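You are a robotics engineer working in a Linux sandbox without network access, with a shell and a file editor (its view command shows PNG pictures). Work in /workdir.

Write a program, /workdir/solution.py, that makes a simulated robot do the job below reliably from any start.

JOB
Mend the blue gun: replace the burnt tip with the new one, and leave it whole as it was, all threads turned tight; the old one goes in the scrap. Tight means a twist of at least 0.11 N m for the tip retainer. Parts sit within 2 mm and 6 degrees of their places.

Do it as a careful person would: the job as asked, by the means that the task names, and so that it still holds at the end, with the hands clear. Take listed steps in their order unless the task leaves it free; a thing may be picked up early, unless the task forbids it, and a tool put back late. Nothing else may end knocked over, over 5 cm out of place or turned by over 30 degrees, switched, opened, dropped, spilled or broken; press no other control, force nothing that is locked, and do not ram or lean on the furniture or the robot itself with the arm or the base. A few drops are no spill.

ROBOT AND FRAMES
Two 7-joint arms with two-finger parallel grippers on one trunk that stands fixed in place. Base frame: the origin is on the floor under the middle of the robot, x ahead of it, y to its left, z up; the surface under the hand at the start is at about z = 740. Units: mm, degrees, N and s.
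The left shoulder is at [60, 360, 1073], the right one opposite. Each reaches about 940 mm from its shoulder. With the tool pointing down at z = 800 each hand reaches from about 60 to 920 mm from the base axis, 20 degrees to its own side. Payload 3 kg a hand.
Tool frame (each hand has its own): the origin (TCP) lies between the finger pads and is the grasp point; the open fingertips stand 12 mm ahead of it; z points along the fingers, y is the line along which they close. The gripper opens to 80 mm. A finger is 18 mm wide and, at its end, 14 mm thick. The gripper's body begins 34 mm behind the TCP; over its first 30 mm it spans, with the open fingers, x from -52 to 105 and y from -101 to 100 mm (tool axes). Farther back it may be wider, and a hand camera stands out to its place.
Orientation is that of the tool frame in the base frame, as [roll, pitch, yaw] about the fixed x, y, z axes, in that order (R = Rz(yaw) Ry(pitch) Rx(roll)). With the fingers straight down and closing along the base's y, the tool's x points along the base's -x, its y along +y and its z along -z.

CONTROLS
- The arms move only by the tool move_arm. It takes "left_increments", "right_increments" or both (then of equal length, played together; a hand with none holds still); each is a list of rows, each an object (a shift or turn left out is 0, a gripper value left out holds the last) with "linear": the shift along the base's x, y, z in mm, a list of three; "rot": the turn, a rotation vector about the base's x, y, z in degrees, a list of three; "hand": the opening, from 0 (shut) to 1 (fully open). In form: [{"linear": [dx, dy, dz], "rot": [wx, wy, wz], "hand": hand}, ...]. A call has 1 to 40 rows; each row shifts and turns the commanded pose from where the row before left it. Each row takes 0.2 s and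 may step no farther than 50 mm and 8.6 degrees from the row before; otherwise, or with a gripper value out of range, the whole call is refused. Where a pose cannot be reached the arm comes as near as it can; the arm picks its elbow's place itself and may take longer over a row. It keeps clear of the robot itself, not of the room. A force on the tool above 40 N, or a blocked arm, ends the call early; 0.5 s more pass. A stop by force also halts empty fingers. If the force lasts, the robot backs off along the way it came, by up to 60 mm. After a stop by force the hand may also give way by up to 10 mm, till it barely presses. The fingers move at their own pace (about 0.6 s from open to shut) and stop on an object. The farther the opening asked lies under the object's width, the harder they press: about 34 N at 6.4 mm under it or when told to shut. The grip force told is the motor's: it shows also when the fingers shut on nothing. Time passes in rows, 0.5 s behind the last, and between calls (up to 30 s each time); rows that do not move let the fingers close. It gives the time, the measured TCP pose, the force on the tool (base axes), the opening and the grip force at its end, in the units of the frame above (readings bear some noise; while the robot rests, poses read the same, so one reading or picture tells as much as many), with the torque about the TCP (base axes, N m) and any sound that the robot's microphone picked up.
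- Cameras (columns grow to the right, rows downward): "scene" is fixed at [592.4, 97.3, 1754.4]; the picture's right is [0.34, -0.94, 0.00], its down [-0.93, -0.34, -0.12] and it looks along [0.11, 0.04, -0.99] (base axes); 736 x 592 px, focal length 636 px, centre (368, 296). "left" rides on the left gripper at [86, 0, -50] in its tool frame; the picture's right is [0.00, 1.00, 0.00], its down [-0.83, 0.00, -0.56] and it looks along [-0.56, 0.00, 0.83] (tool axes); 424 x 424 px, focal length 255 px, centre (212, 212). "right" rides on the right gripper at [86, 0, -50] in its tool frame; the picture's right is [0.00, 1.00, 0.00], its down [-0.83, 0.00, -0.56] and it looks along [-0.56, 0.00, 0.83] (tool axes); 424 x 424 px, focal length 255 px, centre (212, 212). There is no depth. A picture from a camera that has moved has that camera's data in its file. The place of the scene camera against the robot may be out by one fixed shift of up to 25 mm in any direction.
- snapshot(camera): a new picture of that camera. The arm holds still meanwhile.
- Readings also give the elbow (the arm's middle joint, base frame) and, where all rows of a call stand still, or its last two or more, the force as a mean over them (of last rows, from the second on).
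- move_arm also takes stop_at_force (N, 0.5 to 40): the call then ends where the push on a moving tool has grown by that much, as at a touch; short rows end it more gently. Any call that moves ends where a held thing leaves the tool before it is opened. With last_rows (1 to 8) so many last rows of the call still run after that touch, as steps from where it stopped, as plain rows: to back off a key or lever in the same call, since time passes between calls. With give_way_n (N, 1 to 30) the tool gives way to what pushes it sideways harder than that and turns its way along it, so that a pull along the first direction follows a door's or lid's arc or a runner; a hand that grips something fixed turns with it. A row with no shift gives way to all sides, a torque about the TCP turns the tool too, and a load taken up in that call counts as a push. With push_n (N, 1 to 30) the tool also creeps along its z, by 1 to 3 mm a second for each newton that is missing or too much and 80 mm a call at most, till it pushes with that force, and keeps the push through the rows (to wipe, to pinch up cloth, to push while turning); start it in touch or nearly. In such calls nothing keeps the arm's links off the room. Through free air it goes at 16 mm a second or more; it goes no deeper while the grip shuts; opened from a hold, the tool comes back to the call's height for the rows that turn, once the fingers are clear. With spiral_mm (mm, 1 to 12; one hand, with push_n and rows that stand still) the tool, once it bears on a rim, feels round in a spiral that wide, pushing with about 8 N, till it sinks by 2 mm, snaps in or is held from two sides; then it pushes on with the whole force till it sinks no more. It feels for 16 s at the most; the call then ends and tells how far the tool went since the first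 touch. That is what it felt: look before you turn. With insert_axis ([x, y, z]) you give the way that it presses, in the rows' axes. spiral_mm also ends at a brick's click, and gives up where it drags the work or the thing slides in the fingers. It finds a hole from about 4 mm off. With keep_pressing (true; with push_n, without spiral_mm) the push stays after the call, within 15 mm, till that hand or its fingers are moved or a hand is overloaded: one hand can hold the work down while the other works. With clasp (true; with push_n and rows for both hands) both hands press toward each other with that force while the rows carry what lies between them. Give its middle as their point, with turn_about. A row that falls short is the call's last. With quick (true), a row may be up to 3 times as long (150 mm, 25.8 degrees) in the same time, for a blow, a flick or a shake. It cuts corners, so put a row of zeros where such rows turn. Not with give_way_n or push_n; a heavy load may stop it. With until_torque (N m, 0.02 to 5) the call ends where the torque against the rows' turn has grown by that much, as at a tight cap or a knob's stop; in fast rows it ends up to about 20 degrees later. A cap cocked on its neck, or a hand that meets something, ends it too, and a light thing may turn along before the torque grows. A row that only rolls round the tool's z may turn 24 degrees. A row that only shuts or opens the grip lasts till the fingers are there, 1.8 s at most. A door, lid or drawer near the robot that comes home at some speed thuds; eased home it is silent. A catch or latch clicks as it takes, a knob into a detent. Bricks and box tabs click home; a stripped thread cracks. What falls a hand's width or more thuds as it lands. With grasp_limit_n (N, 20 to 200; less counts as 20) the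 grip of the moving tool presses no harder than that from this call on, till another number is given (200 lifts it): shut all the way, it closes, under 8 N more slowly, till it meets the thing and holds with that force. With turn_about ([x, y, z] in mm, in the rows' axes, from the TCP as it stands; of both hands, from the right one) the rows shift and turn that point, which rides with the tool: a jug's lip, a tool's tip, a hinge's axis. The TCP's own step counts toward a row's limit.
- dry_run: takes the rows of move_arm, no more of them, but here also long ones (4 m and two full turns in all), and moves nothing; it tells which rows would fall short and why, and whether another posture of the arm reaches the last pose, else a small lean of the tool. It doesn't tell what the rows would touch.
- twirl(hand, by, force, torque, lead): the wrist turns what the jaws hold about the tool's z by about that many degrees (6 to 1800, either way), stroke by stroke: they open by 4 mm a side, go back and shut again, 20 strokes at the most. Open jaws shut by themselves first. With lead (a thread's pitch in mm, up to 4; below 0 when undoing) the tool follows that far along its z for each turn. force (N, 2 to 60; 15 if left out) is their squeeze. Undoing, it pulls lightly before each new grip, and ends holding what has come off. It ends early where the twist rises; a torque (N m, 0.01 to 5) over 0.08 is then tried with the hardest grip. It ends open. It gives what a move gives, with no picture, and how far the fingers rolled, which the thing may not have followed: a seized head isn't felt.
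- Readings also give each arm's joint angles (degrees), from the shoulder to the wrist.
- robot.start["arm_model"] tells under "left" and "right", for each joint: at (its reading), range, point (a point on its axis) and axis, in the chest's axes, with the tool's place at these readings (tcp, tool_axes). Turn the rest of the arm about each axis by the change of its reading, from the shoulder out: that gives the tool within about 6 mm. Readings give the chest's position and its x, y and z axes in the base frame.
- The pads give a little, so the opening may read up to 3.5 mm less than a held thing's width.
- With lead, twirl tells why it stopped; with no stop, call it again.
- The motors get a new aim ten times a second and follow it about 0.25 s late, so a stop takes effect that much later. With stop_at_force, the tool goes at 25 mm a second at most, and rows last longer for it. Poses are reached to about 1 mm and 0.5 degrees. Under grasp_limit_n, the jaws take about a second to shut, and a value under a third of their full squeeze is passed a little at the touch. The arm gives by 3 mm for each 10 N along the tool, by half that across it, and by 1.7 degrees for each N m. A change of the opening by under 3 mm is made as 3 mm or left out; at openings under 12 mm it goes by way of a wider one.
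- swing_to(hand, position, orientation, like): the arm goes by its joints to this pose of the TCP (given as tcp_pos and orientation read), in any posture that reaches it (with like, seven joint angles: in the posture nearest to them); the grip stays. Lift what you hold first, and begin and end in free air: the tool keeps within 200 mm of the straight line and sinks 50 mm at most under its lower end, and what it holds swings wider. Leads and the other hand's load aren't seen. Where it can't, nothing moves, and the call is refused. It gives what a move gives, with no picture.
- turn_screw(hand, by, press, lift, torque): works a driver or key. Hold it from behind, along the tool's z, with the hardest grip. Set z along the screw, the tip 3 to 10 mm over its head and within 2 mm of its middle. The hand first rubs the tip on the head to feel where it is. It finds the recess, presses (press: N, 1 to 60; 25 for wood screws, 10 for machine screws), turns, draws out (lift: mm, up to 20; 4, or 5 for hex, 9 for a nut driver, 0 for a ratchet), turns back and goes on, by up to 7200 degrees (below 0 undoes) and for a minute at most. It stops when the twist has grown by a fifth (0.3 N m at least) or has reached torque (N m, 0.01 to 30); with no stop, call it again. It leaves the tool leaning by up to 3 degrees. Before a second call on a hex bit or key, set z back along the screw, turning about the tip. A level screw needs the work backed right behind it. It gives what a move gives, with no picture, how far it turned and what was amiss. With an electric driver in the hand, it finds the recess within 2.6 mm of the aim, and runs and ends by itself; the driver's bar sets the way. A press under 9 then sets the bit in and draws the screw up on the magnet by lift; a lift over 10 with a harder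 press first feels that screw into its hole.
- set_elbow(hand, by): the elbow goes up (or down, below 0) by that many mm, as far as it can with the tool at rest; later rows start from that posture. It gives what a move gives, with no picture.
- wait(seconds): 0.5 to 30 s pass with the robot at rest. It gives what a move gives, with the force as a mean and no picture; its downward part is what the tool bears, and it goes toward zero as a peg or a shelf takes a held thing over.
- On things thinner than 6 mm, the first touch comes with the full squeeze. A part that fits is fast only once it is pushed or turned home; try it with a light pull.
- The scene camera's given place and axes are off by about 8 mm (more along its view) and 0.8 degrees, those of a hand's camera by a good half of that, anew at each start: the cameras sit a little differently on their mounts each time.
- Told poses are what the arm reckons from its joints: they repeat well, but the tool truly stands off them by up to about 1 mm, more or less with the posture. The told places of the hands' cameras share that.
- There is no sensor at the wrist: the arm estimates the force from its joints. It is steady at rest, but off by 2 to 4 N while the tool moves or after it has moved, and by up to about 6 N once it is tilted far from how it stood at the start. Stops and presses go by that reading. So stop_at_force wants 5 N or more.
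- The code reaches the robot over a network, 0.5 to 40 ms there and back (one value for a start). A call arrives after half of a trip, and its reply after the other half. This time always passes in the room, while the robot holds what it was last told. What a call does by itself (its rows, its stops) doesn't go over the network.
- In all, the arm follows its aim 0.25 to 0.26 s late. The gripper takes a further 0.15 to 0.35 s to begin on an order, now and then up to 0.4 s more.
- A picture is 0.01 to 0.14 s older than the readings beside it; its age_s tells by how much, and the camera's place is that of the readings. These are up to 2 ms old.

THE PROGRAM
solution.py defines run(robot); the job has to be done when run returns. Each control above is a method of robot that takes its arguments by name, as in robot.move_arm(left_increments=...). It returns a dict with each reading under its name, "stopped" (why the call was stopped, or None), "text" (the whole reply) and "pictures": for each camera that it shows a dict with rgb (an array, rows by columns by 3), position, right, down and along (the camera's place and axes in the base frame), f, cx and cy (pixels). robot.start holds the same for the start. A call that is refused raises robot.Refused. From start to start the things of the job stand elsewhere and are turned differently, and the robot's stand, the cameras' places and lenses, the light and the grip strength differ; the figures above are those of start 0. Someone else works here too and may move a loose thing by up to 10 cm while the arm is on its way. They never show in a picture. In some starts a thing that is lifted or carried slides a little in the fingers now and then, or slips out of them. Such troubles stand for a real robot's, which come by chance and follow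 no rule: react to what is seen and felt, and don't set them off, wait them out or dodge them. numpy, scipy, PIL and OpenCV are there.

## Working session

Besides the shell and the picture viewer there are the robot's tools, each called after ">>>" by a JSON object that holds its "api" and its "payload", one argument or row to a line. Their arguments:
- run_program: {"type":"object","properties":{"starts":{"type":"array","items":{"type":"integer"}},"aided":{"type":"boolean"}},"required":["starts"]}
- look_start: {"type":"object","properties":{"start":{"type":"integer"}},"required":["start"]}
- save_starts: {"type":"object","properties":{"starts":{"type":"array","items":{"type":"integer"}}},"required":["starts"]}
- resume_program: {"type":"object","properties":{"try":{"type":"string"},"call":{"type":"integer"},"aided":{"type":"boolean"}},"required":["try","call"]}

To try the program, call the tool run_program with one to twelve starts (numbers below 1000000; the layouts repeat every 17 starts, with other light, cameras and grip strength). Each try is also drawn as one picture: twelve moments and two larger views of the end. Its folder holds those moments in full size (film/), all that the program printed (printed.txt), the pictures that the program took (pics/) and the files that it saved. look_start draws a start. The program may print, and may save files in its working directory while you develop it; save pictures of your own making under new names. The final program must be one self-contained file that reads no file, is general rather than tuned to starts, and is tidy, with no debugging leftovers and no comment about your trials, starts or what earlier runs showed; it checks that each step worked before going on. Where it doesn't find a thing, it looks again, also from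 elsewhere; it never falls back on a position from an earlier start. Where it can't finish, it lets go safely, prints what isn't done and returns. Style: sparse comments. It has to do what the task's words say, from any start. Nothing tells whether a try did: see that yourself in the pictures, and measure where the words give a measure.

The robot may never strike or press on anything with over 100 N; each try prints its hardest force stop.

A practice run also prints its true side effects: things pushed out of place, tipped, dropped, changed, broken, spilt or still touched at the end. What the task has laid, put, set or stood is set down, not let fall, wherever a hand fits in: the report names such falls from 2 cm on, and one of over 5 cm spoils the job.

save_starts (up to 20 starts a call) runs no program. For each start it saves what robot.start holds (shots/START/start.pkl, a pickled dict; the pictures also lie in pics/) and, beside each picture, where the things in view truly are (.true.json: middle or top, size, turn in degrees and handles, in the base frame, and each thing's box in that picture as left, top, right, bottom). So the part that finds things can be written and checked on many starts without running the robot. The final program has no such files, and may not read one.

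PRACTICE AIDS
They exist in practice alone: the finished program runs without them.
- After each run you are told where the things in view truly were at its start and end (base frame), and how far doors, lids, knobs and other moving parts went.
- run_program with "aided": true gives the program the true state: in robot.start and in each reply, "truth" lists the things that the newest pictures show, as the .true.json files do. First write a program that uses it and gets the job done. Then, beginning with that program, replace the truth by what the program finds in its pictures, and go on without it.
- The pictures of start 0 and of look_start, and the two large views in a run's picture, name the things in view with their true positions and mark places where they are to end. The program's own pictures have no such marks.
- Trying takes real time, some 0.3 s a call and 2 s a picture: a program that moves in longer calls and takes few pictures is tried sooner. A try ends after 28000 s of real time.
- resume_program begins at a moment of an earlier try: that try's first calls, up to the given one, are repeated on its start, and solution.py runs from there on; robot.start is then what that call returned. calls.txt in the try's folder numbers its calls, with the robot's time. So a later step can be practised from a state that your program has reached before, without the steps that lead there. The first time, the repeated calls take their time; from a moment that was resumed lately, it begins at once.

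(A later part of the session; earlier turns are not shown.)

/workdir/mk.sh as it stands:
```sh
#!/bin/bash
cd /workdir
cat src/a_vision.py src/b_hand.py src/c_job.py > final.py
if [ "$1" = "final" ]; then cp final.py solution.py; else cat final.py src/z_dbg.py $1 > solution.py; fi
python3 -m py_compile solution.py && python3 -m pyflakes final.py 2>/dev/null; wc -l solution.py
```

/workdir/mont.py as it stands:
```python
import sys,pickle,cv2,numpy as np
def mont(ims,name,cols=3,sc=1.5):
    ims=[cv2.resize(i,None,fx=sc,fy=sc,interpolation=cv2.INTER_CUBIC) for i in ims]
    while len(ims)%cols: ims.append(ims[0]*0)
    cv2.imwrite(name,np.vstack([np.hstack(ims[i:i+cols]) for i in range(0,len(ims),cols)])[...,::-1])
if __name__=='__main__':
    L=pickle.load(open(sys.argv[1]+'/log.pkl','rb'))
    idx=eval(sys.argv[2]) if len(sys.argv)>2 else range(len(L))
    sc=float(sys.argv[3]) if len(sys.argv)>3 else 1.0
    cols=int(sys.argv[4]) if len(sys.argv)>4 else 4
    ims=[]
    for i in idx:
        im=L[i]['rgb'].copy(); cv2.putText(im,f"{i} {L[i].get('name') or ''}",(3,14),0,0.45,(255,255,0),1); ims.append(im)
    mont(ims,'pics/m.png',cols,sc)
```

```bash
cd /workdir && sed -n 1,420p src/c_job.py
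```

```text
HOVER = 930.0
STUD = 856.0
TWIST = 0.2
POKES = [np.zeros(3)] + [r * heading(a) for r, angles in ((1.5, (0, 180, 60, 240, 120, 300)),
                                                          (2.9, (0, 180, 30, 210, 150, 330, 90, 270))) for a in angles]


def block(xs, ys, zs):
    return corners(*(np.linspace(a, b, int((b - a) / 7) + 2) for a, b in (xs, ys, zs)))


def column(foot, radius, top):
    return np.vstack([piece for z in np.linspace(foot[2], top, int((top - foot[2]) / 12) + 2)[1:]
                      for piece in lathe([(-6, radius), (0, radius)], at(foot, z))])


def cheapest(options):
    return min(options, key=lambda option: option[0], default=(np.inf, None))


class Job:
    def __init__(self, robot):
        self.robot, self.readings = robot, dict(robot.start)
        self.hands = [Hand(robot, self.readings, side) for side in ("left", "right")]
        self.nozzle = Part("nozzle", NOZZLE, "copper", 31.9, 46, 818, "gun")
        self.retainer = Part("retainer", RETAINER, "brass", 20.8, 14.5, 847, "gun")
        self.old = Part("burnt tip", TIP, "burnt", 8.8, 33, 848, "gun")
        self.new = Part("new tip", TIP, "copper", 8.8, 28, 848, None)
        self.parts = [self.nozzle, self.retainer, self.old, self.new]
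        self.gun = self.handle = self.tray = self.worker = None
        self.rise = 0.0  # how much higher the worker sees the gun than it is taken to be
        self.overview = []

    # The room

    def obstacles(self, apart=()):
        """Points on the gun, the parts, the tray and the leaning sheet behind them."""
        body = np.vstack([block((-12, 215), (-22, 22), (TABLE, TABLE + 58)),
                          block((-26, 150), (-34, 34), (TABLE, TABLE + 8)),
                          block((215, 285), (-12, 12), (TABLE, TABLE + 42))])
        sheet = block((0, 0), (-400, 400), (0, 200))
        sheet[:, 0] = 0.55 * sheet[:, 2] + max(self.tray[0] + 50, self.gun[0] + 200)
        clouds = [body @ turn(UP * self.handle).T + at(self.gun, 0), sheet + [0, self.gun[1], TABLE],
                  column(at(self.gun, TABLE), 17, 842), column(at(self.gun, 842), 9, STUD)]
        for part in self.parts:
            if part not in apart and part.place in ("gun", "bench"):
                upright = part.axis[2] > 0.9
                clouds += [column(part.foot, part.radius, part.foot[2] + part.length)] if upright else part.shape()
        return np.vstack(clouds if "tray" in apart else clouds + [self.tray_walls()])

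    def tray_walls(self):
        box = block((-47, 47), (-37, 37), (TABLE + 4, TABLE + TRAY[2]))
        return box[(abs(box[:, 0]) > 46) | (abs(box[:, 1]) > 36)] @ turn(UP * self.tray[2]).T + at(self.tray, 0)

    def in_tray(self, points, margin=0):
        return (abs((points - at(self.tray, 0)) @ turn(UP * self.tray[2]))[..., :2] < TRAY[:2] / 2 - margin).all()

    def use(self, hand):
        """Makes room for this hand."""
        self.retire(self.hands[hand is self.hands[0]])
        return hand

    def retire(self, hand):
        if not hand.resting:
            self.travel(hand, Pose(hand.shoulder + [380, hand.sign * 130, 10]), None if hand.load else 80)
            hand.resting = True

    def safe_height(self, hand, *poses):
        hang = max(hand.hang(pose) + max(flat(pose.lean) - 35, 0) for pose in poses)
        return self.nozzle.seat + self.nozzle.length + 15 + hang

    def travel(self, hand, goal, opening=None):
        """Up, across above everything on the bench, and down."""
        now = hand.aim
        if flat(goal.p - now.p) > 4 or abs(goal.yaw - now.yaw) + flat(goal.lean - now.lean) > 4:
            safe = self.safe_height(hand, now, goal)
            if now.p[2] < safe - 3:
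                hand.go(now.at_height(safe), 30)
            hand.go(goal.at_height(max(safe, goal.p[2])), 42, opening)
            if goal.p[2] >= safe:
                return
        hand.go(goal, 30, opening)

    def look_from(self, hand, p, yaw):
        self.travel(hand, hand.within_reach(Pose(p, yaw)), 80)
        hand.rows([{}])
        return hand.look()

    def lookouts(self, centre):
        """Views of the bench, from near the centre first."""
        for dx, dy, yaw in ((-70, 0, 0), (0, 0, 70), (0, 0, -70), (-200, 0, 0), (60, 0, 180), (-90, 220, 0),
                            (-90, 420, 0), (-90, -220, 0), (-90, -420, 0)):
            p = at(centre, 1020) + [dx, dy, 0]
            free = [hand for hand in self.hands if not hand.load]
            hand = self.use(min(free, key=lambda h: flat(p - h.shoulder) + 120 * h.resting))
            if not hand.reaches(Pose(p, yaw), -999):
                yaw -= 360 * np.sign(yaw)
            if hand.reaches(Pose(p, yaw), -999):
                yield self.look_from(hand, p, yaw)

    # Finding things

    def survey(self):
        first = [hand.look(self.robot.start["pictures"][hand.side]) for hand in self.hands]
        ahead = np.mean([hand.aim.p for hand in self.hands], 0) + [150, 0, 0]
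        views = itertools.chain(first, self.lookouts(ahead))
        found = next(filter(None, (spot_gun(view, self.nozzle.seat) for view in views)), None)
        if found is None:
            raise Lost("the gun was not found")
        self.gun, self.handle = found
        for hand in sorted(self.hands, key=lambda h: -h.sign * (self.gun[1] - h.aim.p[1])):
            self.overview.append(self.look_from(hand, at(self.gun, 1040) + [-130, hand.sign * 170 - 40, 0], 0))
        self.find_tray(self.gun + [100, 0, 0], self.overview)
        self.find(self.new, self.gun, self.overview)
        for part in self.parts[:3]:
            part.foot = at(self.gun, part.seat)
        self.worker = max(self.hands, key=self.merit)

    def merit(self, hand):
        slack = hand.slack(Pose(at(self.gun, 880)))
        if slack < 15:
            return slack - 100
        return (min(slack, 60) / 100 + hand.reaches(Pose(self.new.foot + UP * self.new.grip))
                + (self.plan_scrap(hand)[0] < 50))

    def find_tray(self, near, views=()):
        looks = self.lookouts(near)
        score, tray = max((spot_tray(view) for view in views), key=lambda option: option[0], default=(0, None))
        while score < 0.84:
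            view = next(looks, None)
            if view is None:
                raise Lost("the scrap tray was not found")
            score, tray = spot_tray(view)
        self.tray = tray

    def sighting(self, views, part, near, within):
        """The likeliest place of the part in these views, other known parts aside: (middle, long direction)."""
        others = [at(self.gun, z) for z in range(820, 900, 10)]
        others += [other.middle() for other in self.parts if other is not part and other.place == "bench"]
        return cheapest([(flat(middle - near) / 1000 - score, (middle, angle))
                         for view in views for score, middle, angle in spot_part(view, part)
                         if flat(middle - near) < within
                         and np.linalg.norm(view.project(others) - view.project(middle), axis=1).min() > 9])[1]

    def find(self, part, near, views=()):
        """Looks about for a part whose place is not known."""
        looks = self.lookouts(near)
        found = self.sighting(views, part, near, 400)
        while found is None:
            view = next(looks, None)
            if view is None:
                raise Lost(f"the {part.name} was not found")
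            found = self.sighting([view], part, near, 600)
        part.put("bench", at(found[0], TABLE))

    def trace(self, part):
        """Finds a part that got away: on the gun, in the tray or on the bench."""
        near = part.foot
        if flat(near - self.gun) < 45 and self.seen_on_gun(part):
            return
        if part is self.old and flat(near - self.tray) < 90 and self.seen_in_tray():
            return
        self.find(part, near)

    def locate(self, hand, part):
        """Measures a loose part from two sides. Gives the views."""
        views, sights = [], []
        for yaw in (-80 * hand.sign, 0, 60 * hand.sign, -140 * hand.sign):
            view = self.look_from(hand, at(part.middle(), HOVER), yaw)
            sight = self.sighting([view], part, part.middle(), 150)
            if sight is None:
                continue
            if flat(sight[0] - part.middle()) > 30:
                part.put("bench", at(sight[0], TABLE))
                raise Trouble(f"the {part.name} is not where it was")
            views.append(view)
            sights.append(sight)
            if len(views) > 1:
                score, foot, axis = rest_fits(views, part, sights[0][0], sights[0][1] + np.arange(0, 360, 45))[0]
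                if score > 0.62:
                    part.put("bench", foot, axis)
                    return views
        part.place = None
        raise Trouble(f"the {part.name} is not seen where it was")

    def measure_gun(self):
        hand = self.use(self.worker)
        for _ in range(3):
            views = [self.look_from(hand, at(self.gun, HOVER + 5), yaw) for yaw in (-80 * hand.sign, 0)]
            foot, score = fit(views, "copper", self.nozzle.shape, self.gun)
            moved, self.gun, self.rise = flat(foot - self.gun), at(foot, self.nozzle.seat), foot[2] - self.nozzle.seat
            if score > 0.75 and moved < 8:
                for part in self.parts[:3]:
                    part.foot = at(self.gun, part.seat)
                return
        raise Trouble("the nozzle is not seen clearly")

    def seen_on_gun(self, part):
        """Looks whether the part is on the gun, and notes how high it sits."""
        hand, seat = self.use(self.worker), at(self.gun, part.seat + self.rise)
        for yaw in (0, -80 * hand.sign):
            view = self.look_from(hand, at(self.gun, HOVER + 5), yaw)
            if part is self.retainer:
                view.open &= ~view.covered(self.new.shape(at(self.gun, self.new.seat + self.rise)), 1)
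            high, score = max((fit([view], part.colour, lambda x: part.shape(seat + UP * x[0]), [guess])
                               for guess in (0, 9)), key=lambda option: option[1])
            if score > 0.66 and -4 < high[0] < 30:
                part.put("gun", at(self.gun, part.seat + high[0]))
                return True
        part.put(None, at(self.gun, TABLE))
        return False

    def seen_in_tray(self):
        hand = self.use(min(self.hands, key=lambda h: flat(self.tray - h.shoulder) + 200 * h.resting))
        for yaw in (0, -80 * hand.sign, 60 * hand.sign):
            view = self.look_from(hand, at(self.tray, HOVER + 20), yaw)
            score, tray = spot_tray(view)
            self.tray = tray if score > 0.84 else self.tray
            rim = corners((-44, 44), (-34, 34), [TABLE + TRAY[2]]) @ turn(UP * self.tray[2]).T + at(self.tray, 0)
            inside = view.covered([rim], 0) & view.open
            if view.area(view.colour["burnt"][inside].sum(), at(self.tray, TABLE)) > 90:
                self.old.put("scrap", at(self.tray, TABLE))
                return True
        self.old.put(None, at(self.tray, TABLE))
        return False

    def check_hold(self, hand):
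        """Sees how far the held part has sunk in the fingers. Gives the view, with that part masked."""
        part, view, pose = hand.load, hand.look(), hand.pose
        foot, axis = hand.held(pose)
        sunk, score = max((fit([view], part.colour, lambda x: part.shape(foot - UP * x[0], axis), [guess])
                           for guess in (0, 9)), key=lambda option: option[1])
        if score > 0.7 and abs(sunk[0]) > 2.5:
            hand.base = hand.base - pose.R[2] * sunk[0]
        view.open &= ~view.covered(part.shape(*hand.held(pose)), 6)
        return view

    # Taking

    def take(self, part, wanted):
        """Gets the part into a hand, the wanted one if it reaches. Gives the hand that has it."""
        if part.place == "gun":
            self.take_off(part)
        elif part.place == "bench":
            points = self.obstacles([part])
            hand = min(self.hands, key=lambda h: min(self.plan_grasp(h, part, points)[0], 500 - h.slack(Pose(part.foot)))
                       + 30 * (h is not wanted))
            self.pick_up(self.use(hand), part)
        return next(hand for hand in self.hands if hand.load is part)

    def lower_round(self, hand, pose, part):
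        """Brings the open fingers down round a part."""
        if hand.feel(pose, 9, 5) and hand.pose.p[2] > pose.p[2] + 2.5:
            hand.go(hand.aim.moved(UP * 3))
            if hand.feel(pose, 12, 2) and hand.pose.p[2] > pose.p[2] + 2.5:
                raise Trouble(f"the fingers met something beside the {part.name}")

    def grip_on_gun(self, part, pose=None):
        hand = self.use(self.worker)
        pose = pose or Pose(part.foot + UP * part.grip)
        above = pose.at_height(max(912, part.foot[2] + part.length + 18))
        self.travel(hand, above, part.width + 20)
        if np.linalg.norm(hand.pose.p - above.p) > 0.8:
            hand.settle(above)
        self.lower_round(hand, pose, part)
        if not hand.shut_on(part):
            part.put(None, at(self.gun, TABLE))
            raise Trouble(f"the fingers missed the {part.name}")
        return hand

    def take_off(self, part, pose=None):
        hand = self.grip_on_gun(part, pose)
        if part is self.retainer and pose is None:
            self.unscrew(hand)
        start = hand.aim
        top = STUD if part.outline is TIP else self.old.seat + self.old.length
        clear = start.at_height(top + 6 + (start.p[2] - np.vstack(part.shape(*hand.held(start)))[:, 2].min()))
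        hand.go(start.moved(UP * 26), 2.5)
        if hand.pose.p[2] < start.p[2] + 20 or (clear.p[2] > hand.aim.p[2] and hand.feel(clear, 15, 4)):
            hand.open(part.width + 20)
            raise Trouble(f"the {part.name} does not come off")
        part.place = "hand"

    def unscrew(self, hand):
        part, hand.load = hand.load, None
        for _ in range(5):
            stopped = hand.twirl(by=-1400, force=34, lead=-1.0, torque=0.8)[1]
            if "come off" in stopped and abs(hand.opening - part.width) < 1.8:
                hand.load = part
                return
        raise Trouble("the retainer does not come off")

    def plan_grasp(self, hand, part, points):
        """The handiest way to take a loose part from above: (cost, (pose, opening))."""
        floor = np.vstack(part.shape())[:, 2].min()
        floor = TABLE if floor < TABLE + 3.5 else floor
        standing = abs(part.axis[2]) > 0.9
        best = (np.inf, None)
        yaws = range(-210, 211, 15) if standing else bearing(part.axis) + np.arange(-360, 361, 180)
        for pitch, higher, spare, yaw in itertools.product((0, 15, -15, 30), (0, 7)[:1 + standing], (16, 9), yaws):
            pose = pitched(at(part.middle(), floor + part.grip + higher) if standing else part.middle(), yaw, pitch)
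            if not standing:
                pose = pose.moved(2 * part.axis * (part.outline is TIP) - 4 * pose.R[:, 2])
            lift = max(floor + 1.7 + lowest(pose, part.width + spare) - pose.p[2], 0)
            pose = pose.moved(UP * lift)
            backwards = not standing and part.axis @ pose.R[:, 0] < 0 and part is not self.old
            cost = 1.5 * abs(pitch) + higher + (16 - spare) + abs(yaw) / 30 + 20 * backwards
            if cost < best[0] and lift < 8 and hand.reaches(pose, 5):
                gap = clearance(pose, part.width + spare, points)
                cost += 2 * max(12 - gap, 0) + 100 * (gap < 1)
                best = cheapest([best, (cost, (pose, part.width + spare))])
        return best

    def surroundings(self, views, part):
        points, taken, _ = clutter(views, part.middle(), 70, part.shape())
        local = (points - at(self.gun, TABLE)) @ turn(UP * self.handle)
        loose = points[taken & ((local[:, 0] < -32) | (local[:, 0] > 220) | (abs(local[:, 1]) > 42))]
        return np.vstack([self.obstacles([part]), loose + UP * 8, loose + UP * 30])

    def pick_up(self, hand, part):
        views = self.locate(hand, part)
        plan = self.plan_grasp(hand, part, self.surroundings(views, part))[1]
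        if plan is None:
            raise Trouble(f"the {part.name} is out of reach")
        pose, opening = plan
        top = np.vstack(part.shape())[:, 2].max()
        self.travel(hand, pose.at_height(HOVER), opening)
        hand.settle(pose.at_height(top + 14 + lowest(pose, opening)))
        shift, score = fit([hand.look()], part.colour, lambda x: part.shape(part.foot + at(x, 0), part.axis), [0, 0])
        if score < 0.5 or flat(shift) > 5:
            raise Trouble(f"the {part.name} is not where it was")
        self.lower_round(hand, pose, part)
        if abs(part.axis[2]) > 0.9 and part.foot[2] < TABLE + 3.5:
            part.foot = at(part.foot, TABLE)
        if not hand.shut_on(part):
            raise Trouble(f"the fingers missed the {part.name}")
        part.place = "hand"

    # Putting down

    def free_spot(self, part, extra):
        """Bare places for a part, the handiest first, clear of all that is still to be fetched."""
        points, taken, seen = clutter(self.overview, self.gun, 320)
        for view in extra:
            _, now_taken, now_seen = clutter([view], self.gun, 320)
            taken = np.where(now_seen, now_taken, taken)
        side = int(round(np.sqrt(len(points))))
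        room = 4 * cv2.distanceTransform((seen & ~taken).reshape(side, side).astype(np.uint8), cv2.DIST_L2, 5).ravel()
        cost = np.linalg.norm(points - at(self.gun, TABLE), axis=1) + 4 * np.maximum(75 - room, 0)
        cost += 3 * np.maximum(points[:, 0] - self.gun[0] + 60, 0)
        for other in self.parts:
            if other is not part and other.place == "bench":
                apart = 150 if self.nozzle in (part, other) else 75
                cost += 8 * np.maximum(apart - np.linalg.norm(points - at(other.middle(), TABLE), axis=1), 0)
        return points[room > 40][np.argsort(cost[room > 40])][::5]

    def plan_park(self, hand, hands, extra):
        """A pose that rests the held part on the bench, within reach of these hands."""
        part, quarter = hand.load, round(hand.pitch / 90)
        pose = pitched(np.zeros(3), -150 * hand.sign if quarter == -1 else 0, hand.pitch - 90 * quarter)
        offset = at(-pose.carry(hand.base + hand.axis * part.length / 2), hand.hang(pose))
        points = self.obstacles([part])
        for spot in self.free_spot(part, extra):
            pose = pose.to(spot + offset)
            if (hand.reaches(pose, 15) and all(h.reaches(Pose(pose.p), 25) for h in hands)
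                    and clearance(pose, part.width + 20, points) > 15):
                return pose
        raise Trouble(f"there is no free place for the {part.name}")

    def park(self, hand, hands=()):
        part, extra = hand.load, []
        for _ in range(4):
            pose = self.plan_park(hand, hands, extra)
            self.travel(hand, pose.moved(UP * 172))
            extra.append(self.check_hold(hand))
            if clutter(extra[-1:], pose.p, 28)[1].sum() < 8:
                break
        pose = pose.at_height(TABLE + hand.hang(pose))
        hand.go(pose.moved(UP * 18), 30)
        hand.feel(pose.moved(-UP * 12), 6, 1.5)
        if hand.pose.p[2] > pose.p[2] + 3:
            hand.feel(pose.moved(-UP * 12), 8, 1.5)
        foot, axis = hand.held(hand.pose)
        hand.open(part.width + 20)
        part.put("bench", foot - UP * (hand.pose.p[2] - pose.p[2]), axis)
        hand.go(hand.aim.moved(UP * 50), 20)

    def plan_scrap(self, hand):
        """The plainest pose that brings the burnt tip to the tray's floor, leaning out if need be: (cost, pose)."""
        tip = np.vstack(self.old.shape(*((hand.base, hand.axis) if hand.load else (UP * self.old.grip, -UP))))
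        points = self.obstacles([part for part in self.parts if part.place == "gun"] + ["tray"])
        walls = self.tray_walls()
        out = bearing(at(self.tray, 0) - hand.shoulder)
        best = (np.inf, None)
        for high, lean, swing, roll in itertools.product((0, 4, 8, 14), range(0, 36, 5), (0, -20, 20),
                                                         range(-180, 100, 15)):
            plain = 5 * high + 0.6 * lean + abs(swing) / 10 + abs(roll) / 40
            if plain > best[0] or (swing and not lean):
                continue
            pose = Pose(np.zeros(3), out + hand.sign * roll, -lean * heading(out + swing + 90))
            shape = pose.carry(tip)
            low = shape[shape[:, 2] < shape[:, 2].min() + 8].mean(0)
            height = TABLE + 4 + high - shape[:, 2].min()
            if height - lowest(pose, 21) < TABLE + 4:
                continue
            for far, aside in itertools.product((6, 0, -7, -14), (0, -10, 10)):
                pose = pose.to(at(self.tray - low + heading(out) * far + heading(out + 90) * aside, height))
                cost = plain + (6 - far) / 3 + abs(aside) / 5
                if cost < best[0] and hand.reaches(pose, 9) and self.in_tray(pose.carry(tip), 4):
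                    inside = clearance(pose, 21, walls)
                    outside = clearance(pose, 21, points) if inside > 4 else 0
                    cost += 2 * max(9 - inside, 0) + 2 * max(16 - outside, 0)
                    if outside > 8:
                        best = cheapest([best, (cost, pose)])
        return best

    def scrap(self, hand):
        pose = self.plan_scrap(hand)[1]
```

```bash
cd /workdir && sed -n '421,$p' src/c_job.py; cat lg.py
```

```text
        if pose is None:
            self.park(hand, self.hands)
            raise Trouble("the scrap tray is out of reach")
        self.travel(hand, pose.at_height(self.safe_height(hand, pose)))
        score, tray = spot_tray(self.check_hold(hand))
        if score < 0.8:
            self.find_tray(self.tray)
            raise Trouble("the scrap tray is not seen where it was")
        moved, self.tray = flat(tray - self.tray), tray
        pose = self.plan_scrap(hand)[1]
        if moved > 8 or pose is None:
            raise Trouble("the scrap tray has moved")
        self.travel(hand, pose.moved(UP * 20))
        hand.feel(pose, 6, 2)
        hand.open(21)
        if not self.seen_in_tray():
            raise Trouble("the burnt tip is not seen in the tray")

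    # Building up

    def gun_pose(self, hand, pitch):
        """A way to turn the hand at the gun for that pitch."""
        if abs(pitch) < 8:
            return pitched(self.gun, 0, pitch)
        out, points = bearing(self.gun - hand.shoulder), self.obstacles(self.parts)
        for swing in (45, 60, 30, 75, -30, 90, 15, -45):
            pose = pitched(at(self.gun, 865), out + hand.sign * (swing - 180 * (pitch > 0)), pitch)
            above = pose.at_height(self.safe_height(hand, pose))
            if hand.aim.p[2] < above.p[2] - 3:
                hand.go(hand.aim.at_height(above.p[2]), 30)
            if clearance(pose, 50, points) > 3 and hand.can_follow(above, pose):
                return pose
        raise Trouble("the gun cannot be reached from the side")

    def set_on(self, hand, rest, leeway):
        """Lowers the held part along the gun's axis till its foot rests at about that height, and lets go."""
        part = hand.load
        top = STUD if part is self.new else self.new.seat + self.new.length
        pose = self.gun_pose(hand, hand.pitch)

        def foot_at(z, aside=0):
            return pose.to(at(self.gun, z) + aside - pose.R @ hand.base)

        self.travel(hand, foot_at(top + 25, 30 * pose.R[:, 1] * hand.sign))
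        self.check_hold(hand)
        if part is self.new and -hand.base @ hand.axis > part.length - 3:
            self.park(hand)
            raise Trouble("the new tip has slid too far")
        hand.go(foot_at(top + 14))
        clear = top + 5
        for aside in POKES:
            hand.settle(foot_at(clear, aside))
            if clear < rest + 20 or not hand.feel(foot_at(rest + 10, aside), 8, 3):
                hand.feel(foot_at(rest - 6, aside), 6, 1.5)
            foot = hand.held(hand.pose)[0][2]
            if foot < rest + leeway:
                hand.open(part.width + 20)
                part.put("gun", at(self.gun, foot))
                return
            clear = foot + 3
            hand.go(foot_at(clear, aside))
        hand.go(foot_at(top + 25), 15)
        self.park(hand)
        raise Trouble(f"the {part.name} does not go on")

    def mount(self, part, rest, leeway):
        """Gets the part to rest on the gun."""
        while part.place != "gun":
            hand = self.use(self.take(part, self.worker))
            if hand is not self.worker or hand.pitch < -40:
                self.park(hand, [self.worker])
            else:
                self.set_on(hand, rest, leeway)
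                if not self.seen_on_gun(part):
                    raise Trouble(f"the {part.name} is not on the gun")

    def seat_tip(self, part):
        self.mount(part, part.seat, 2.5)
        if part.foot[2] > part.seat + 3:
            self.take_off(part)
            raise Trouble("the new tip is not seated")

    def screw_on(self, part):
        self.mount(part, part.seat + 3, 11)
        part.foot = at(self.gun, part.seat + 3)
        hand = self.grip_on_gun(part)
        hand.load = None
        turned = stops = 0
        while turned < 3000 and stops < 4:
            rolled, stopped = hand.twirl(by=90 if stops else 1400, force=25, lead=1.0, torque=TWIST)
            turned += abs(rolled)
            stops += bool(stopped) or abs(rolled) < 45
            if "rose" in stopped and stops > 1 and abs(rolled) < 20 and turned > 600:
                hand.open(part.width + 20)
                if self.seen_on_gun(part) and part.foot[2] < part.seat + 2.5:
                    return
                break
        if part.place == "gun":
            self.take_off(part)
        raise Trouble("the retainer does not tighten")

    def click_on(self, part):
        self.mount(part, part.seat + 10, 4)
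        hand = self.grip_on_gun(part)
        for _ in range(3):
            reply = hand.rows([{}] * 12, push_n=30)
            if "snap" in reply["text"] or hand.held(hand.pose)[0][2] < part.seat + 0.5:
                break
        hand.open(part.width + 20)
        if not self.seen_on_gun(part) or part.foot[2] > part.seat + 1.5:
            raise Trouble("the nozzle is not home")

    # The job

    def set_aside(self, part):
        if part.place != "bench":
            self.park(self.take(part, self.worker))

    def discard(self, part):
        while part.place != "scrap":
            wanted = min(self.hands, key=lambda h: min(self.plan_scrap(h)[0], 200) + 40 * (h is not self.worker))
            hand = self.use(self.take(part, wanted))
            if hand is wanted:
                self.scrap(hand)
            else:
                self.park(hand, self.hands)

    def persist(self, step, part):
        """Does a step; starts it afresh from what is seen when it fails."""
        for _ in range(12):
            try:
                if part.place is None:
                    self.trace(part)
                return step(part)
            except Lost:
                raise
            except Trouble as trouble:
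                print(f"Trying again: {trouble}.")
        raise Trouble(f"the {part.name} could not be brought to its place")

    def run(self):
        steps = [("take the nozzle off", self.set_aside, self.nozzle),
                 ("unscrew the retainer", self.set_aside, self.retainer),
                 ("put the burnt tip in the scrap", self.discard, self.old),
                 ("seat the new tip", self.seat_tip, self.new),
                 ("screw the retainer tight", self.screw_on, self.retainer),
                 ("click the nozzle on", self.click_on, self.nozzle)]
        try:
            self.survey()
            self.measure_gun()
            while steps:
                self.persist(*steps[0][1:])
                steps.pop(0)
            print("The gun is mended.")
        except (Trouble, self.robot.Refused) as trouble:
            print(f"Stopping: {trouble}. Not done: " + ", ".join(step[0] for step in steps) + ".")
        self.leave()

    def leave(self):
        for hand in self.hands:
            for action in ((self.park,) if hand.load else ()) + (self.retire,):
                try:
                    action(hand)
                except (Trouble, self.robot.Refused) as trouble:
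                    print(f"While clearing the hands: {trouble}.")


def run(robot):
    Job(robot).run()
import pickle, numpy as np, cv2, sys
import importlib
import final as F
from mont import mont
np.set_printoptions(precision=2, suppress=True, linewidth=200)
def load(run):
    out=[]
    with open(f'runs/{run}/log.pkl','rb') as f:
        while True:
            try: e=pickle.load(f)
            except EOFError: break
            e['rgb']=cv2.imdecode(e['rgb'],1); out.append(e)
    return out
def view(e, mount=None):
    m=mount or e['mount']; carry=lambda q: q@e['R'].T+e['p']
    return F.View(e, carry(m[0]), e['R']@m[1], [carry(q) for q in F.finger_shapes(e['w'])])
def truth(e,name):
    for t in e['truth'] or []:
        if t['name']==name: return t
def over(e,v,pieces,col=(0,255,0),sc=3,img=None):
    im=cv2.resize(e['rgb'],None,fx=sc,fy=sc,interpolation=cv2.INTER_CUBIC) if img is None else img
    for q in pieces:
        uv=v.project(q)*sc-0.5
        cv2.polylines(im,[cv2.convexHull(np.round(uv*16).astype(np.int32))],True,col,1,cv2.LINE_AA,4)
    return im
def crop(im,v,p,r=60,sc=3):
    u,w=(v.project(p)*sc).astype(int); r*=sc
    im=cv2.copyMakeBorder(im,r,r,r,r,cv2.BORDER_CONSTANT)
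    u=np.clip(u,0,im.shape[1]-2*r); w=np.clip(w,0,im.shape[0]-2*r)
    return im[w:w+2*r,u:u+2*r]
```

```bash
cd /workdir && ./mk.sh && cat > show.sh <<'E'
#!/bin/bash
sed 's/  */ /g; s/np.float64//g; s/array//g; s/\[ /[/g' runs/$1/printed.txt | cut -c1-${2:-200}
E
ls runs
```

```text
1249 solution.py
002_start1
003_start0
004_start0
005_start0
006_start0
007_start0
008_start0
009_start0
010_start0
011_start102
011_start103
011_start104
011_start105
011_start106
011_start107
011_start109
011_start110
011_start112
011_start114
011_start115
011_start117
012_start0
012_start2
012_start3
012_start8
013_start0
014_start0
```

>>> {"api": "run_program", "payload": {
  "starts": [0,2,8,5],
  "aided": true
}}

```text
start 0: the program ran to its end; ended at 755 s after 277 calls; force stops 9, the hardest at 163 N; side effects: none; picture: runs/015_start0/film.png
truly, at the start (base frame, mm): new tip middle [644.0, 131.0, 761.0], turned -109.0 degrees; tip retainer middle [730.0, 90.0, 856.0], turned -90.0 degrees; gas nozzle middle [730.0, 90.0, 856.0], turned -90.0 degrees; burnt tip middle [730.0, 90.0, 869.0], turned -90.0 degrees; scrap top [871.0, -23.0, 744.0], turned -80.0 degrees; turned boss middle [680.0, -200.0, 751.0], turned -90.0 degrees; copper clamp pad middle [680.0, -280.0, 745.0], turned -90.0 degrees; red star knob middle [670.0, -370.0, 753.0], turned -90.0 degrees; tip holder middle [710.0, -26.0, 747.0], turned -79.0 degrees; foot plate middle [777.0, -255.0, 763.0], turned -90.0 degrees; bronze impeller middle [700.0, 570.0, 749.0], turned -90.0 degrees; plate rest middle [825.0, -255.0, 750.0], turned -90.0 degrees
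truly, at the end (base frame, mm): new tip middle [730.0, 90.0, 869.0], turned -124.0 degrees; tip retainer middle [730.0, 90.0, 856.0], turned -102.0 degrees; gas nozzle middle [633.0, 54.0, 756.0], turned -163.0 degrees; burnt tip middle [865.0, -59.0, 750.0], turned -87.0 degrees; scrap top [869.0, -24.0, 744.0], turned -80.0 degrees; red star knob middle [670.0, -370.0, 753.0], turned -90.0 degrees; bronze impeller middle [700.0, 570.0, 749.0], turned -90.0 degrees
.] w47.7 J-38
#259 730s L pick_up/locate n2  p[632.7  53.4 930.1] y-80 l[-0.   0.1] f[ 1.  2. -1.] w79.6 J-46
#260 730s L pick_up/locate n1  p[632.7  53.4 930. ] y-80 l[-0.   0.1] f[ 1.  2. -1.] w79.6 J-46
   PIC 52 pick_up/locate
#262 733s L pick_up/locate n11  p[632.4  53.  930.1] y-0 l[ 0. -0.] f[0. 0. 2.] w79.6 J30
#263 734s L pick_up/locate n1  p[632.3  53.2 930. ] y-0 l[ 0. -0.] f[-0.  0.  2.] w79.6 J30
   PIC 53 pick_up/locate
   >> locate axis [ 0.3 -1.  -0. ] nozzle at [633.2  54.1 754.9] err [ 0.2  0.1 -1.1] true tilt 90
#265 737s L click_on/pick_up n10  p[633.3  53.9 929.8] y-73 l[ 0.2 -0.2] f[-1.  1.  1.] w47.7 J-39
#266 739s L click_on/pick_up n6  p[632.7  53.7 828.8] y-73 l[ 0.7 -1.2] f[-2. -0.  2.] w47.7 J-35 stopped in row 6 (left hand): the force on the tool passed its limit at 116 N (the readings are from after the stop); the commande
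Trying again: the left arm was stopped: stopped in row 6 (left hand): the force on the tool passed its limit at 116 N (the readings are from after the stop); the commanded pose is now the measured one.
#267 740s L pick_up/locate n4  p[632.4  53.4 921.1] y-73 l[ 0.5 -0.7] f[-0.  3. -1.] w47.7 J-37
#268 741s L pick_up/locate n2  p[633.2  53.3 930.1] y-80 l[-0.   0.8] f[-0.  2.  0.] w79.6 J-46
#269 742s L pick_up/locate n1  p[633.2  53.3 930. ] y-80 l[-0.   0.8] f[-1.  2.  0.] w79.6 J-46
   PIC 54 pick_up/locate
#271 745s L pick_up/locate n11  p[633.4  53.1 929.9] y-0 l[-0.6  0. ] f[-1.  1.  0.] w79.6 J29
#272 746s L pick_up/locate n1  p[633.   53.1 930.3] y-0 l[-0.6 -0.1] f[-1.  0.  0.] w79.6 J29
   PIC 55 pick_up/locate
   >> locate axis [ 0.3 -1.  -0. ] nozzle at [633.4  53.9 754.8] err [ 0.4 -0.1 -1.2] true tilt 90
#274 748s L click_on/pick_up n10  p[633.5  53.1 930.1] y-73 l[-0.1  0.4] f[-0.  0. -0.] w47.7 J-39
#275 750s L click_on/pick_up n6  p[632.5  52.9 829.7] y-72 l[ 0.2 -0.6] f[-2.  1.  3.] w47.7 J-35 stopped in row 6 (left hand): the force on the tool passed its limit at 163 N (the readings are from after the stop); the commande
Trying again: the left arm was stopped: stopped in row 6 (left hand): the force on the tool passed its limit at 163 N (the readings are from after the stop); the commanded pose is now the measured one.
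Stopping: the nozzle could not be brought to its place. Not done: click the nozzle on.
#276 752s L leave/retire n4  p[632.7  52.2 921. ] y-73 l[-0.1  0.1] f[-1.  1. -0.] w47.7 J-38
#277 755s L leave/retire n13  p[ 439.8  488.8 1083.2] y0 l[-0.2  0.2] f[ 0.  0. -0.] w79.6 J-17

start 2: the program ran to its end; ended at 312 s after 163 calls; force stops 0; side effects: none; picture: runs/015_start2/film.png
truly, at the start (base frame, mm): new tip middle [643.0, -163.0, 761.0], turned -146.0 degrees; tip retainer middle [780.0, -60.0, 856.0], turned -90.0 degrees; gas nozzle middle [780.0, -60.0, 856.0], turned -90.0 degrees; burnt tip middle [780.0, -60.0, 869.0], turned -90.0 degrees; scrap top [882.0, -156.0, 744.0], turned -107.0 degrees; turned boss middle [730.0, -350.0, 751.0], turned -90.0 degrees; tip holder middle [728.0, -137.0, 747.0], turned -55.0 degrees
truly, at the end (base frame, mm): new tip middle [780.0, -60.0, 869.0], turned -147.0 degrees; tip retainer middle [780.0, -60.0, 869.0], turned 2.0 degrees; gas nozzle middle [669.0, -12.0, 778.0], turned -90.0 degrees; burnt tip middle [868.0, -172.0, 750.0], turned 100.0 degrees; scrap top [882.0, -156.0, 744.0], turned -107.0 degrees; red star knob middle [720.0, -520.0, 753.0], turned -90.0 degrees; copper clamp pad middle [730.0, -430.0, 745.0], turned -90.0 degrees
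  0.] w79.8 J-52
#132 264s R trace/seen_on_gun n1  p[779.5 -60.  934.9] y80 l[-0.3 -0.1] f[-1. -1.  0.] w79.8 J-52
   PIC 27 trace/seen_on_gun
   >> seen_on_gun retainer False -107.0
#134 267s R find/lookouts n11  p[ 710.7  -60.  1019.6] y-0 l[0.  0.1] f[ 0.  0. -1.] w79.8 J26
#135 268s R find/lookouts n1  p[ 710.9  -60.  1019.7] y0 l[-0.   0.1] f[ 0.  0. -1.] w79.8 J26
   PIC 28 find/lookouts
#137 271s R find/lookouts n10  p[ 772.1  -65.2 1019.3] y70 l[-0.3  0.1] f[-1. -1.  0.] w79.8 J-44
#138 271s R find/lookouts n1  p[ 771.9  -64.9 1019.6] y70 l[-0.3  0. ] f[-1. -1.  0.] w79.8 J-43
   PIC 29 find/lookouts
#140 276s R find/lookouts n19  p[ 771.6  -64.4 1019.5] y-70 l[0.2 0.3] f[-1. -0.  0.] w79.8 J91
#141 276s R find/lookouts n1  p[ 771.7  -64.2 1019.5] y-70 l[0.2 0.3] f[-1. -0. -0.] w79.8 J90
   PIC 30 find/lookouts
#143 280s R find/lookouts n10  p[ 580.6  -60.  1018.9] y0 l[-0.1  0.3] f[-0.  0. -0.] w79.8 J31
#144 281s R find/lookouts n1  p[ 580.7  -60.  1018.9] y0 l[-0.1  0.3] f[-0.  0. -0.] w79.8 J31
   PIC 31 find/lookouts
#146 286s R find/lookouts n24  p[ 780.4  -84.  1019.2] y180 l[ 0.2 -0.2] f[-0.  1. -0.] w79.8 J-152
#147 287s R find/lookouts n1  p[ 780.1  -83.8 1018.9] y180 l[ 0.2 -0.2] f[1. 0. 1.] w79.8 J-152
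   PIC 32 find/lookouts
#149 292s R lookouts/retire n24  p[ 438.4 -489.7 1080.2] y-0 l[-0.1  0.1] f[ 0.  0. -1.] w79.8 J-20
#150 296s L find/lookouts n10  p[ 689.7  160.9 1020.7] y0 l[-0. -0.] f[ 0.  2. -2.] w80.1 J19
#151 297s L find/lookouts n1  p[ 689.9  159.9 1019.6] y0 l[-0. -0.] f[-1.  2.  0.] w80.1 J19
   PIC 33 find/lookouts
#153 299s L find/lookouts n5  p[ 690.   358.6 1019.6] y-0 l[-0.2  0. ] f[-0. -2.  1.] w80.1 J-0
#154 300s L find/lookouts n1  p[ 690.4  358.7 1019.8] y0 l[0. 0.] f[-1.  0. -1.] w80.1 J-0
   PIC 34 find/lookouts
#156 303s L lookouts/retire n7  p[ 442.4  489.1 1083.1] y0 l[0. 0.] f[-2.  2. -1.] w80.1 J-15
#157 306s R find/lookouts n8  p[ 691.2 -280.6 1022.3] y-0 l[-0.1  0.1] f[-0. -0.  0.] w79.8 J12
#158 308s R find/lookouts n1  p[ 691.2 -279.5 1021.2] y-0 l[-0.1  0.1] f[-0. -0. -0.] w79.8 J12
   PIC 35 find/lookouts
#160 309s R find/lookouts n5  p[ 690.1 -480.2 1019.4] y-0 l[0.1 0.1] f[ 0.  1. -0.] w79.8 J-7
#161 310s R find/lookouts n1  p[ 690.  -480.3 1019.5] y-0 l[-0.1  0.1] f[0. 1. 0.] w79.8 J-7
   PIC 36 find/lookouts
Stopping: the retainer was not found. Not done: screw the retainer tight, click the nozzle on.
#163 312s R leave/retire n7  p[ 439.9 -489.9 1082.7] y-0 l[-0.1  0. ] f[-0.  1.  0.] w79.8 J-23

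start 8: the program ran to its end; ended at 353 s after 190 calls; force stops 0; side effects: none; picture: runs/015_start8/film.png
truly, at the start (base frame, mm): new tip middle [788.0, -58.0, 761.0], turned -114.0 degrees; gas nozzle middle [730.0, 90.0, 856.0], turned -90.0 degrees; scrap top [885.0, 124.0, 744.0], turned -108.0 degrees; turned boss middle [680.0, -200.0, 751.0], turned -90.0 degrees; tip holder middle [708.0, -8.0, 747.0], turned -73.0 degrees; copper clamp pad middle [680.0, -280.0, 745.0], turned -90.0 degrees; foot plate middle [777.0, -255.0, 763.0], turned -90.0 degrees; red star knob middle [670.0, -370.0, 753.0], turned -90.0 degrees
truly, at the end (base frame, mm): new tip middle [788.0, -58.0, 761.0], turned -114.0 degrees; tip retainer middle [619.0, 241.0, 749.0], turned -89.0 degrees; gas nozzle middle [618.0, 89.0, 778.0], turned -90.0 degrees; burnt tip middle [772.0, 143.0, 749.0], turned 88.0 degrees; scrap top [885.0, 124.0, 744.0], turned -108.0 degrees; red star knob middle [670.0, -370.0, 753.0], turned -90.0 degrees; bronze impeller middle [700.0, 570.0, 749.0], turned -90.0 degrees
4 -1.2 -1.8] true tilt 108
#165 319s L discard/pick_up n1  p[771.7 142.  930.3] y-1 l[ 0.1 -0. ] f[ 1. -1.  1.] w25.1 J17
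#166 321s L discard/pick_up n7  p[771.3 141.8 778.9] y-1 l[ 0.1 -0. ] f[ 0. -1.  1.] w25.1 J17
   PIC 43 discard/pick_up
Trying again: the burnt tip is not where it was.
#168 323s L pick_up/locate n5  p[771.2 142.2 920. ] y-1 l[ 0.1 -0. ] f[ 0. -0.  1.] w25.1 J17
#169 326s L pick_up/locate n11  p[769.6 141.3 929.9] y-80 l[ 0.4 -0. ] f[-1. -1.  0.] w80.0 J-57
#170 327s L pick_up/locate n1  p[769.5 141.2 929.9] y-80 l[ 0.4 -0. ] f[-1. -1. -0.] w80.0 J-57
   PIC 44 pick_up/locate
#172 330s L pick_up/locate n11  p[769.4 142.  929.5] y0 l[-0.   0.2] f[ 1. -1.  0.] w80.0 J18
#173 330s L pick_up/locate n1  p[769.5 142.2 929.5] y-0 l[0.1 0.2] f[ 1. -1.  0.] w80.0 J18
   PIC 45 pick_up/locate
   >> locate axis [ 1. -0. -0.] burnt tip at [769.4 141.8 747.8] err [-2.6 -1.2 -1.2] true tilt 108
#175 332s L discard/pick_up n1  p[771.6 141.5 930.1] y-1 l[0.1 0.2] f[ 0. -1.  1.] w24.5 J16
#176 334s L discard/pick_up n7  p[771.  141.5 780.1] y-1 l[0.1 0.1] f[ 2. -1.  1.] w24.5 J17
#177 335s L discard/pick_up n1  p[771.6 141.6 779.6] y-1 l[0.1 0.2] f[ 1. -1.  2.] w24.5 J17
   PIC 46 discard/pick_up
Trying again: the burnt tip is not where it was.
#179 337s L pick_up/locate n5  p[771.1 141.7 920.3] y-1 l[0.1 0.1] f[ 0. -2.  2.] w24.5 J16
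#180 340s L pick_up/locate n11  p[768.6 141.8 930.1] y-80 l[0.1 0. ] f[ 0. -2.  1.] w80.0 J-57
#181 341s L pick_up/locate n1  p[768.5 141.6 930.3] y-80 l[0.1 0. ] f[ 0. -2.  1.] w80.0 J-57
   PIC 47 pick_up/locate
#183 344s L pick_up/locate n11  p[768.7 141.2 929.9] y0 l[-0.   0.1] f[ 0. -1.  0.] w80.0 J18
#184 344s L pick_up/locate n1  p[768.8 141.5 930. ] y0 l[-0.   0.1] f[ 0. -1.  0.] w80.0 J18
   PIC 48 pick_up/locate
   >> locate axis [ 1. -0. -0.] burnt tip at [769.2 141.5 747.9] err [-2.8 -1.5 -1.1] true tilt 108
#186 346s L discard/pick_up n1  p[771.2 141.4 929.5] y-2 l[0.  0.1] f[ 1. -1.  1.] w24.5 J16
#187 348s L discard/pick_up n7  p[771.2 141.6 779.5] y-2 l[0.  0.1] f[-0. -1.  2.] w24.5 J16
   PIC 49 discard/pick_up
Trying again: the burnt tip is not where it was.
Stopping: the burnt tip could not be brought to its place. Not done: put the burnt tip in the scrap, seat the new tip, screw the retainer tight, click the nozzle on.
#189 350s L leave/retire n5  p[770.8 141.6 919.5] y-2 l[0.  0.1] f[ 1. -1.  1.] w24.5 J16
#190 353s L leave/retire n13  p[ 440.3  489.6 1082.4] y0 l[-0.1 -0. ] f[-0.  0.  0.] w79.7 J-14

start 5: the program ran to its end; ended at 420 s after 153 calls; force stops 0; side effects: none; picture: runs/015_start5/film.png
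truly, at the start (base frame, mm): new tip middle [683.0, -113.0, 761.0], turned 113.0 degrees; gas nozzle middle [730.0, -210.0, 856.0], turned -90.0 degrees; burnt tip middle [730.0, -210.0, 869.0], turned -90.0 degrees; scrap top [841.0, -228.0, 744.0], turned -61.0 degrees; bronze impeller middle [700.0, 270.0, 749.0], turned -90.0 degrees; tip holder middle [709.0, -393.0, 747.0], turned -74.0 degrees; turned boss middle [680.0, -500.0, 751.0], turned -90.0 degrees; steel coupling hub middle [790.0, 270.0, 749.0], turned -70.0 degrees; copper clamp pad middle [680.0, -580.0, 745.0], turned -90.0 degrees
truly, at the end (base frame, mm): new tip middle [730.0, -210.0, 869.0], turned 127.0 degrees; gas nozzle middle [730.0, -210.0, 856.0], turned -90.0 degrees; burnt tip middle [841.0, -228.0, 765.0], turned -65.0 degrees; scrap top [841.0, -228.0, 744.0], turned -61.0 degrees; turned boss middle [680.0, -500.0, 751.0], turned -90.0 degrees; copper clamp pad middle [680.0, -580.0, 745.0], turned -90.0 degrees; red star knob middle [670.0, -670.0, 753.0], turned -90.0 degrees; tip holder middle [709.0, -393.0, 747.0], turned -74.0 degrees
0.2] f[0. 0. 0.] w47.7 J15
   PIC 25 click_on/pick_up
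#131 386s R pick_up/lower_round n11 stop_a=9 p[ 618.5 -249.1  785.7] y0 l[ 0.  -0.2] f[1. 0. 0.] w47.7 J16
#132 387s R click_on/pick_up n3  p[ 618.4 -249.7  785.6] y0 l[ 0.  -0.2] f[ 0. -1.  1.] w32.0 J16
#133 389s R click_on/set_on n6  p[ 618.7 -248.8  954.5] y0 l[ 0.  -0.2] f[ 3.  0. -2.] w32.0 J13
#134 391s R click_on/set_on n3  p[ 730.  -240.2  962.6] y0 l[ 0.  -0.2] f[ 0. -1. -2.] w32.0 J12
   PIC 26 set_on/check_hold | gas nozzle (729, -241, 955) tilt 0 yaw -90
   >> check_hold base [-0.1 -0.  45.8] pitch 0 nozzle at [ 730.1 -240.2  954.8] err [ 1.1  0.8 -0.2] true tilt 0
#136 392s R click_on/set_on n1  p[ 729.8 -208.9  951.3] y0 l[ 0.  -0.2] f[ 1. -1. -2.] w32.0 J15
#137 393s R click_on/set_on n1  p[ 730.2 -209.2  942.8] y0 l[ 0.  -0.2] f[ 1. -1. -1.] w32.0 J15
#138 394s R click_on/set_on n1  p[ 730.1 -209.5  941.7] y0 l[ 0.  -0.2] f[ 0. -1. -0.] w32.0 J15
#139 399s R click_on/set_on n20 stop_a=8 p[ 729.7 -209.1  883.9] y0 l[ 0.  -0.2] f[ 1. -0. -1.] w32.0 J16
#140 402s R click_on/set_on n11 stop_a=6 p[ 730.4 -209.5  869.9] y0 l[ 0.  -0.3] f[2. 0. 1.] w32.0 J16 STOP
#141 403s R click_on/set_on n2  p[ 730.4 -209.5  869.9] y0 l[ 0.  -0.2] f[1. 0. 1.] w51.8 J16
#142 404s R click_on/seen_on_gun n3  p[ 729.6 -209.2  935.3] y0 l[ 0.  -0.2] f[ 0. -1. -0.] w80.0 J15
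#143 405s R click_on/seen_on_gun n1  p[ 729.7 -209.1  935.2] y0 l[ 0.  -0.2] f[ 0. -2. -0.] w80.0 J15
   PIC 27 click_on/seen_on_gun | gas nozzle (730, -210, 862) tilt 0 yaw -90
   >> seen_on_gun nozzle True 6.0
#145 406s R click_on/grip_on_gun n1  p[ 729.9 -208.8  917.8] y0 l[ 0.  -0.2] f[ 1.  1. -0.] w51.8 J16
#146 409s R grip_on_gun/lower_round n10 stop_a=9 p[ 729.7 -208.8  869.5] y0 l[ 0.  -0.2] f[2. 1. 0.] w51.8 J16
#147 410s R click_on/grip_on_gun n3  p[ 729.9 -209.3  869.9] y-0 l[-0.1 -0.2] f[ 1. -1.  0.] w32.0 J16
#148 413s R click_on n12 push_n=30 p[ 730.9 -209.5  863.7] y-0 l[-0.1 -0.6] f[-11.  -5.  29.] w32.0 J16 heard: snap
#149 415s R click_on n2  p[ 730.9 -209.5  863.7] y-0 l[-0.1 -0.6] f[0. 0. 1.] w51.8 J16
#150 417s R click_on/seen_on_gun n3  p[ 729.5 -209.   918.2] y-0 l[-0.1 -0.1] f[ 1. -1. -1.] w80.0 J16
#151 417s R click_on/seen_on_gun n1  p[ 729.7 -208.5  918.7] y-0 l[-0.1 -0.1] f[ 0. -1. -0.] w80.0 J16
   PIC 28 click_on/seen_on_gun | gas nozzle (730, -210, 856) tilt 1 yaw -90
   >> seen_on_gun nozzle True 0.5
The gun is mended.
#153 420s R leave/retire n11  p[ 439.7 -489.7 1083.7] y0 l[ 0.1 -0.2] f[1. 0. 1.] w80.0 J-16
```

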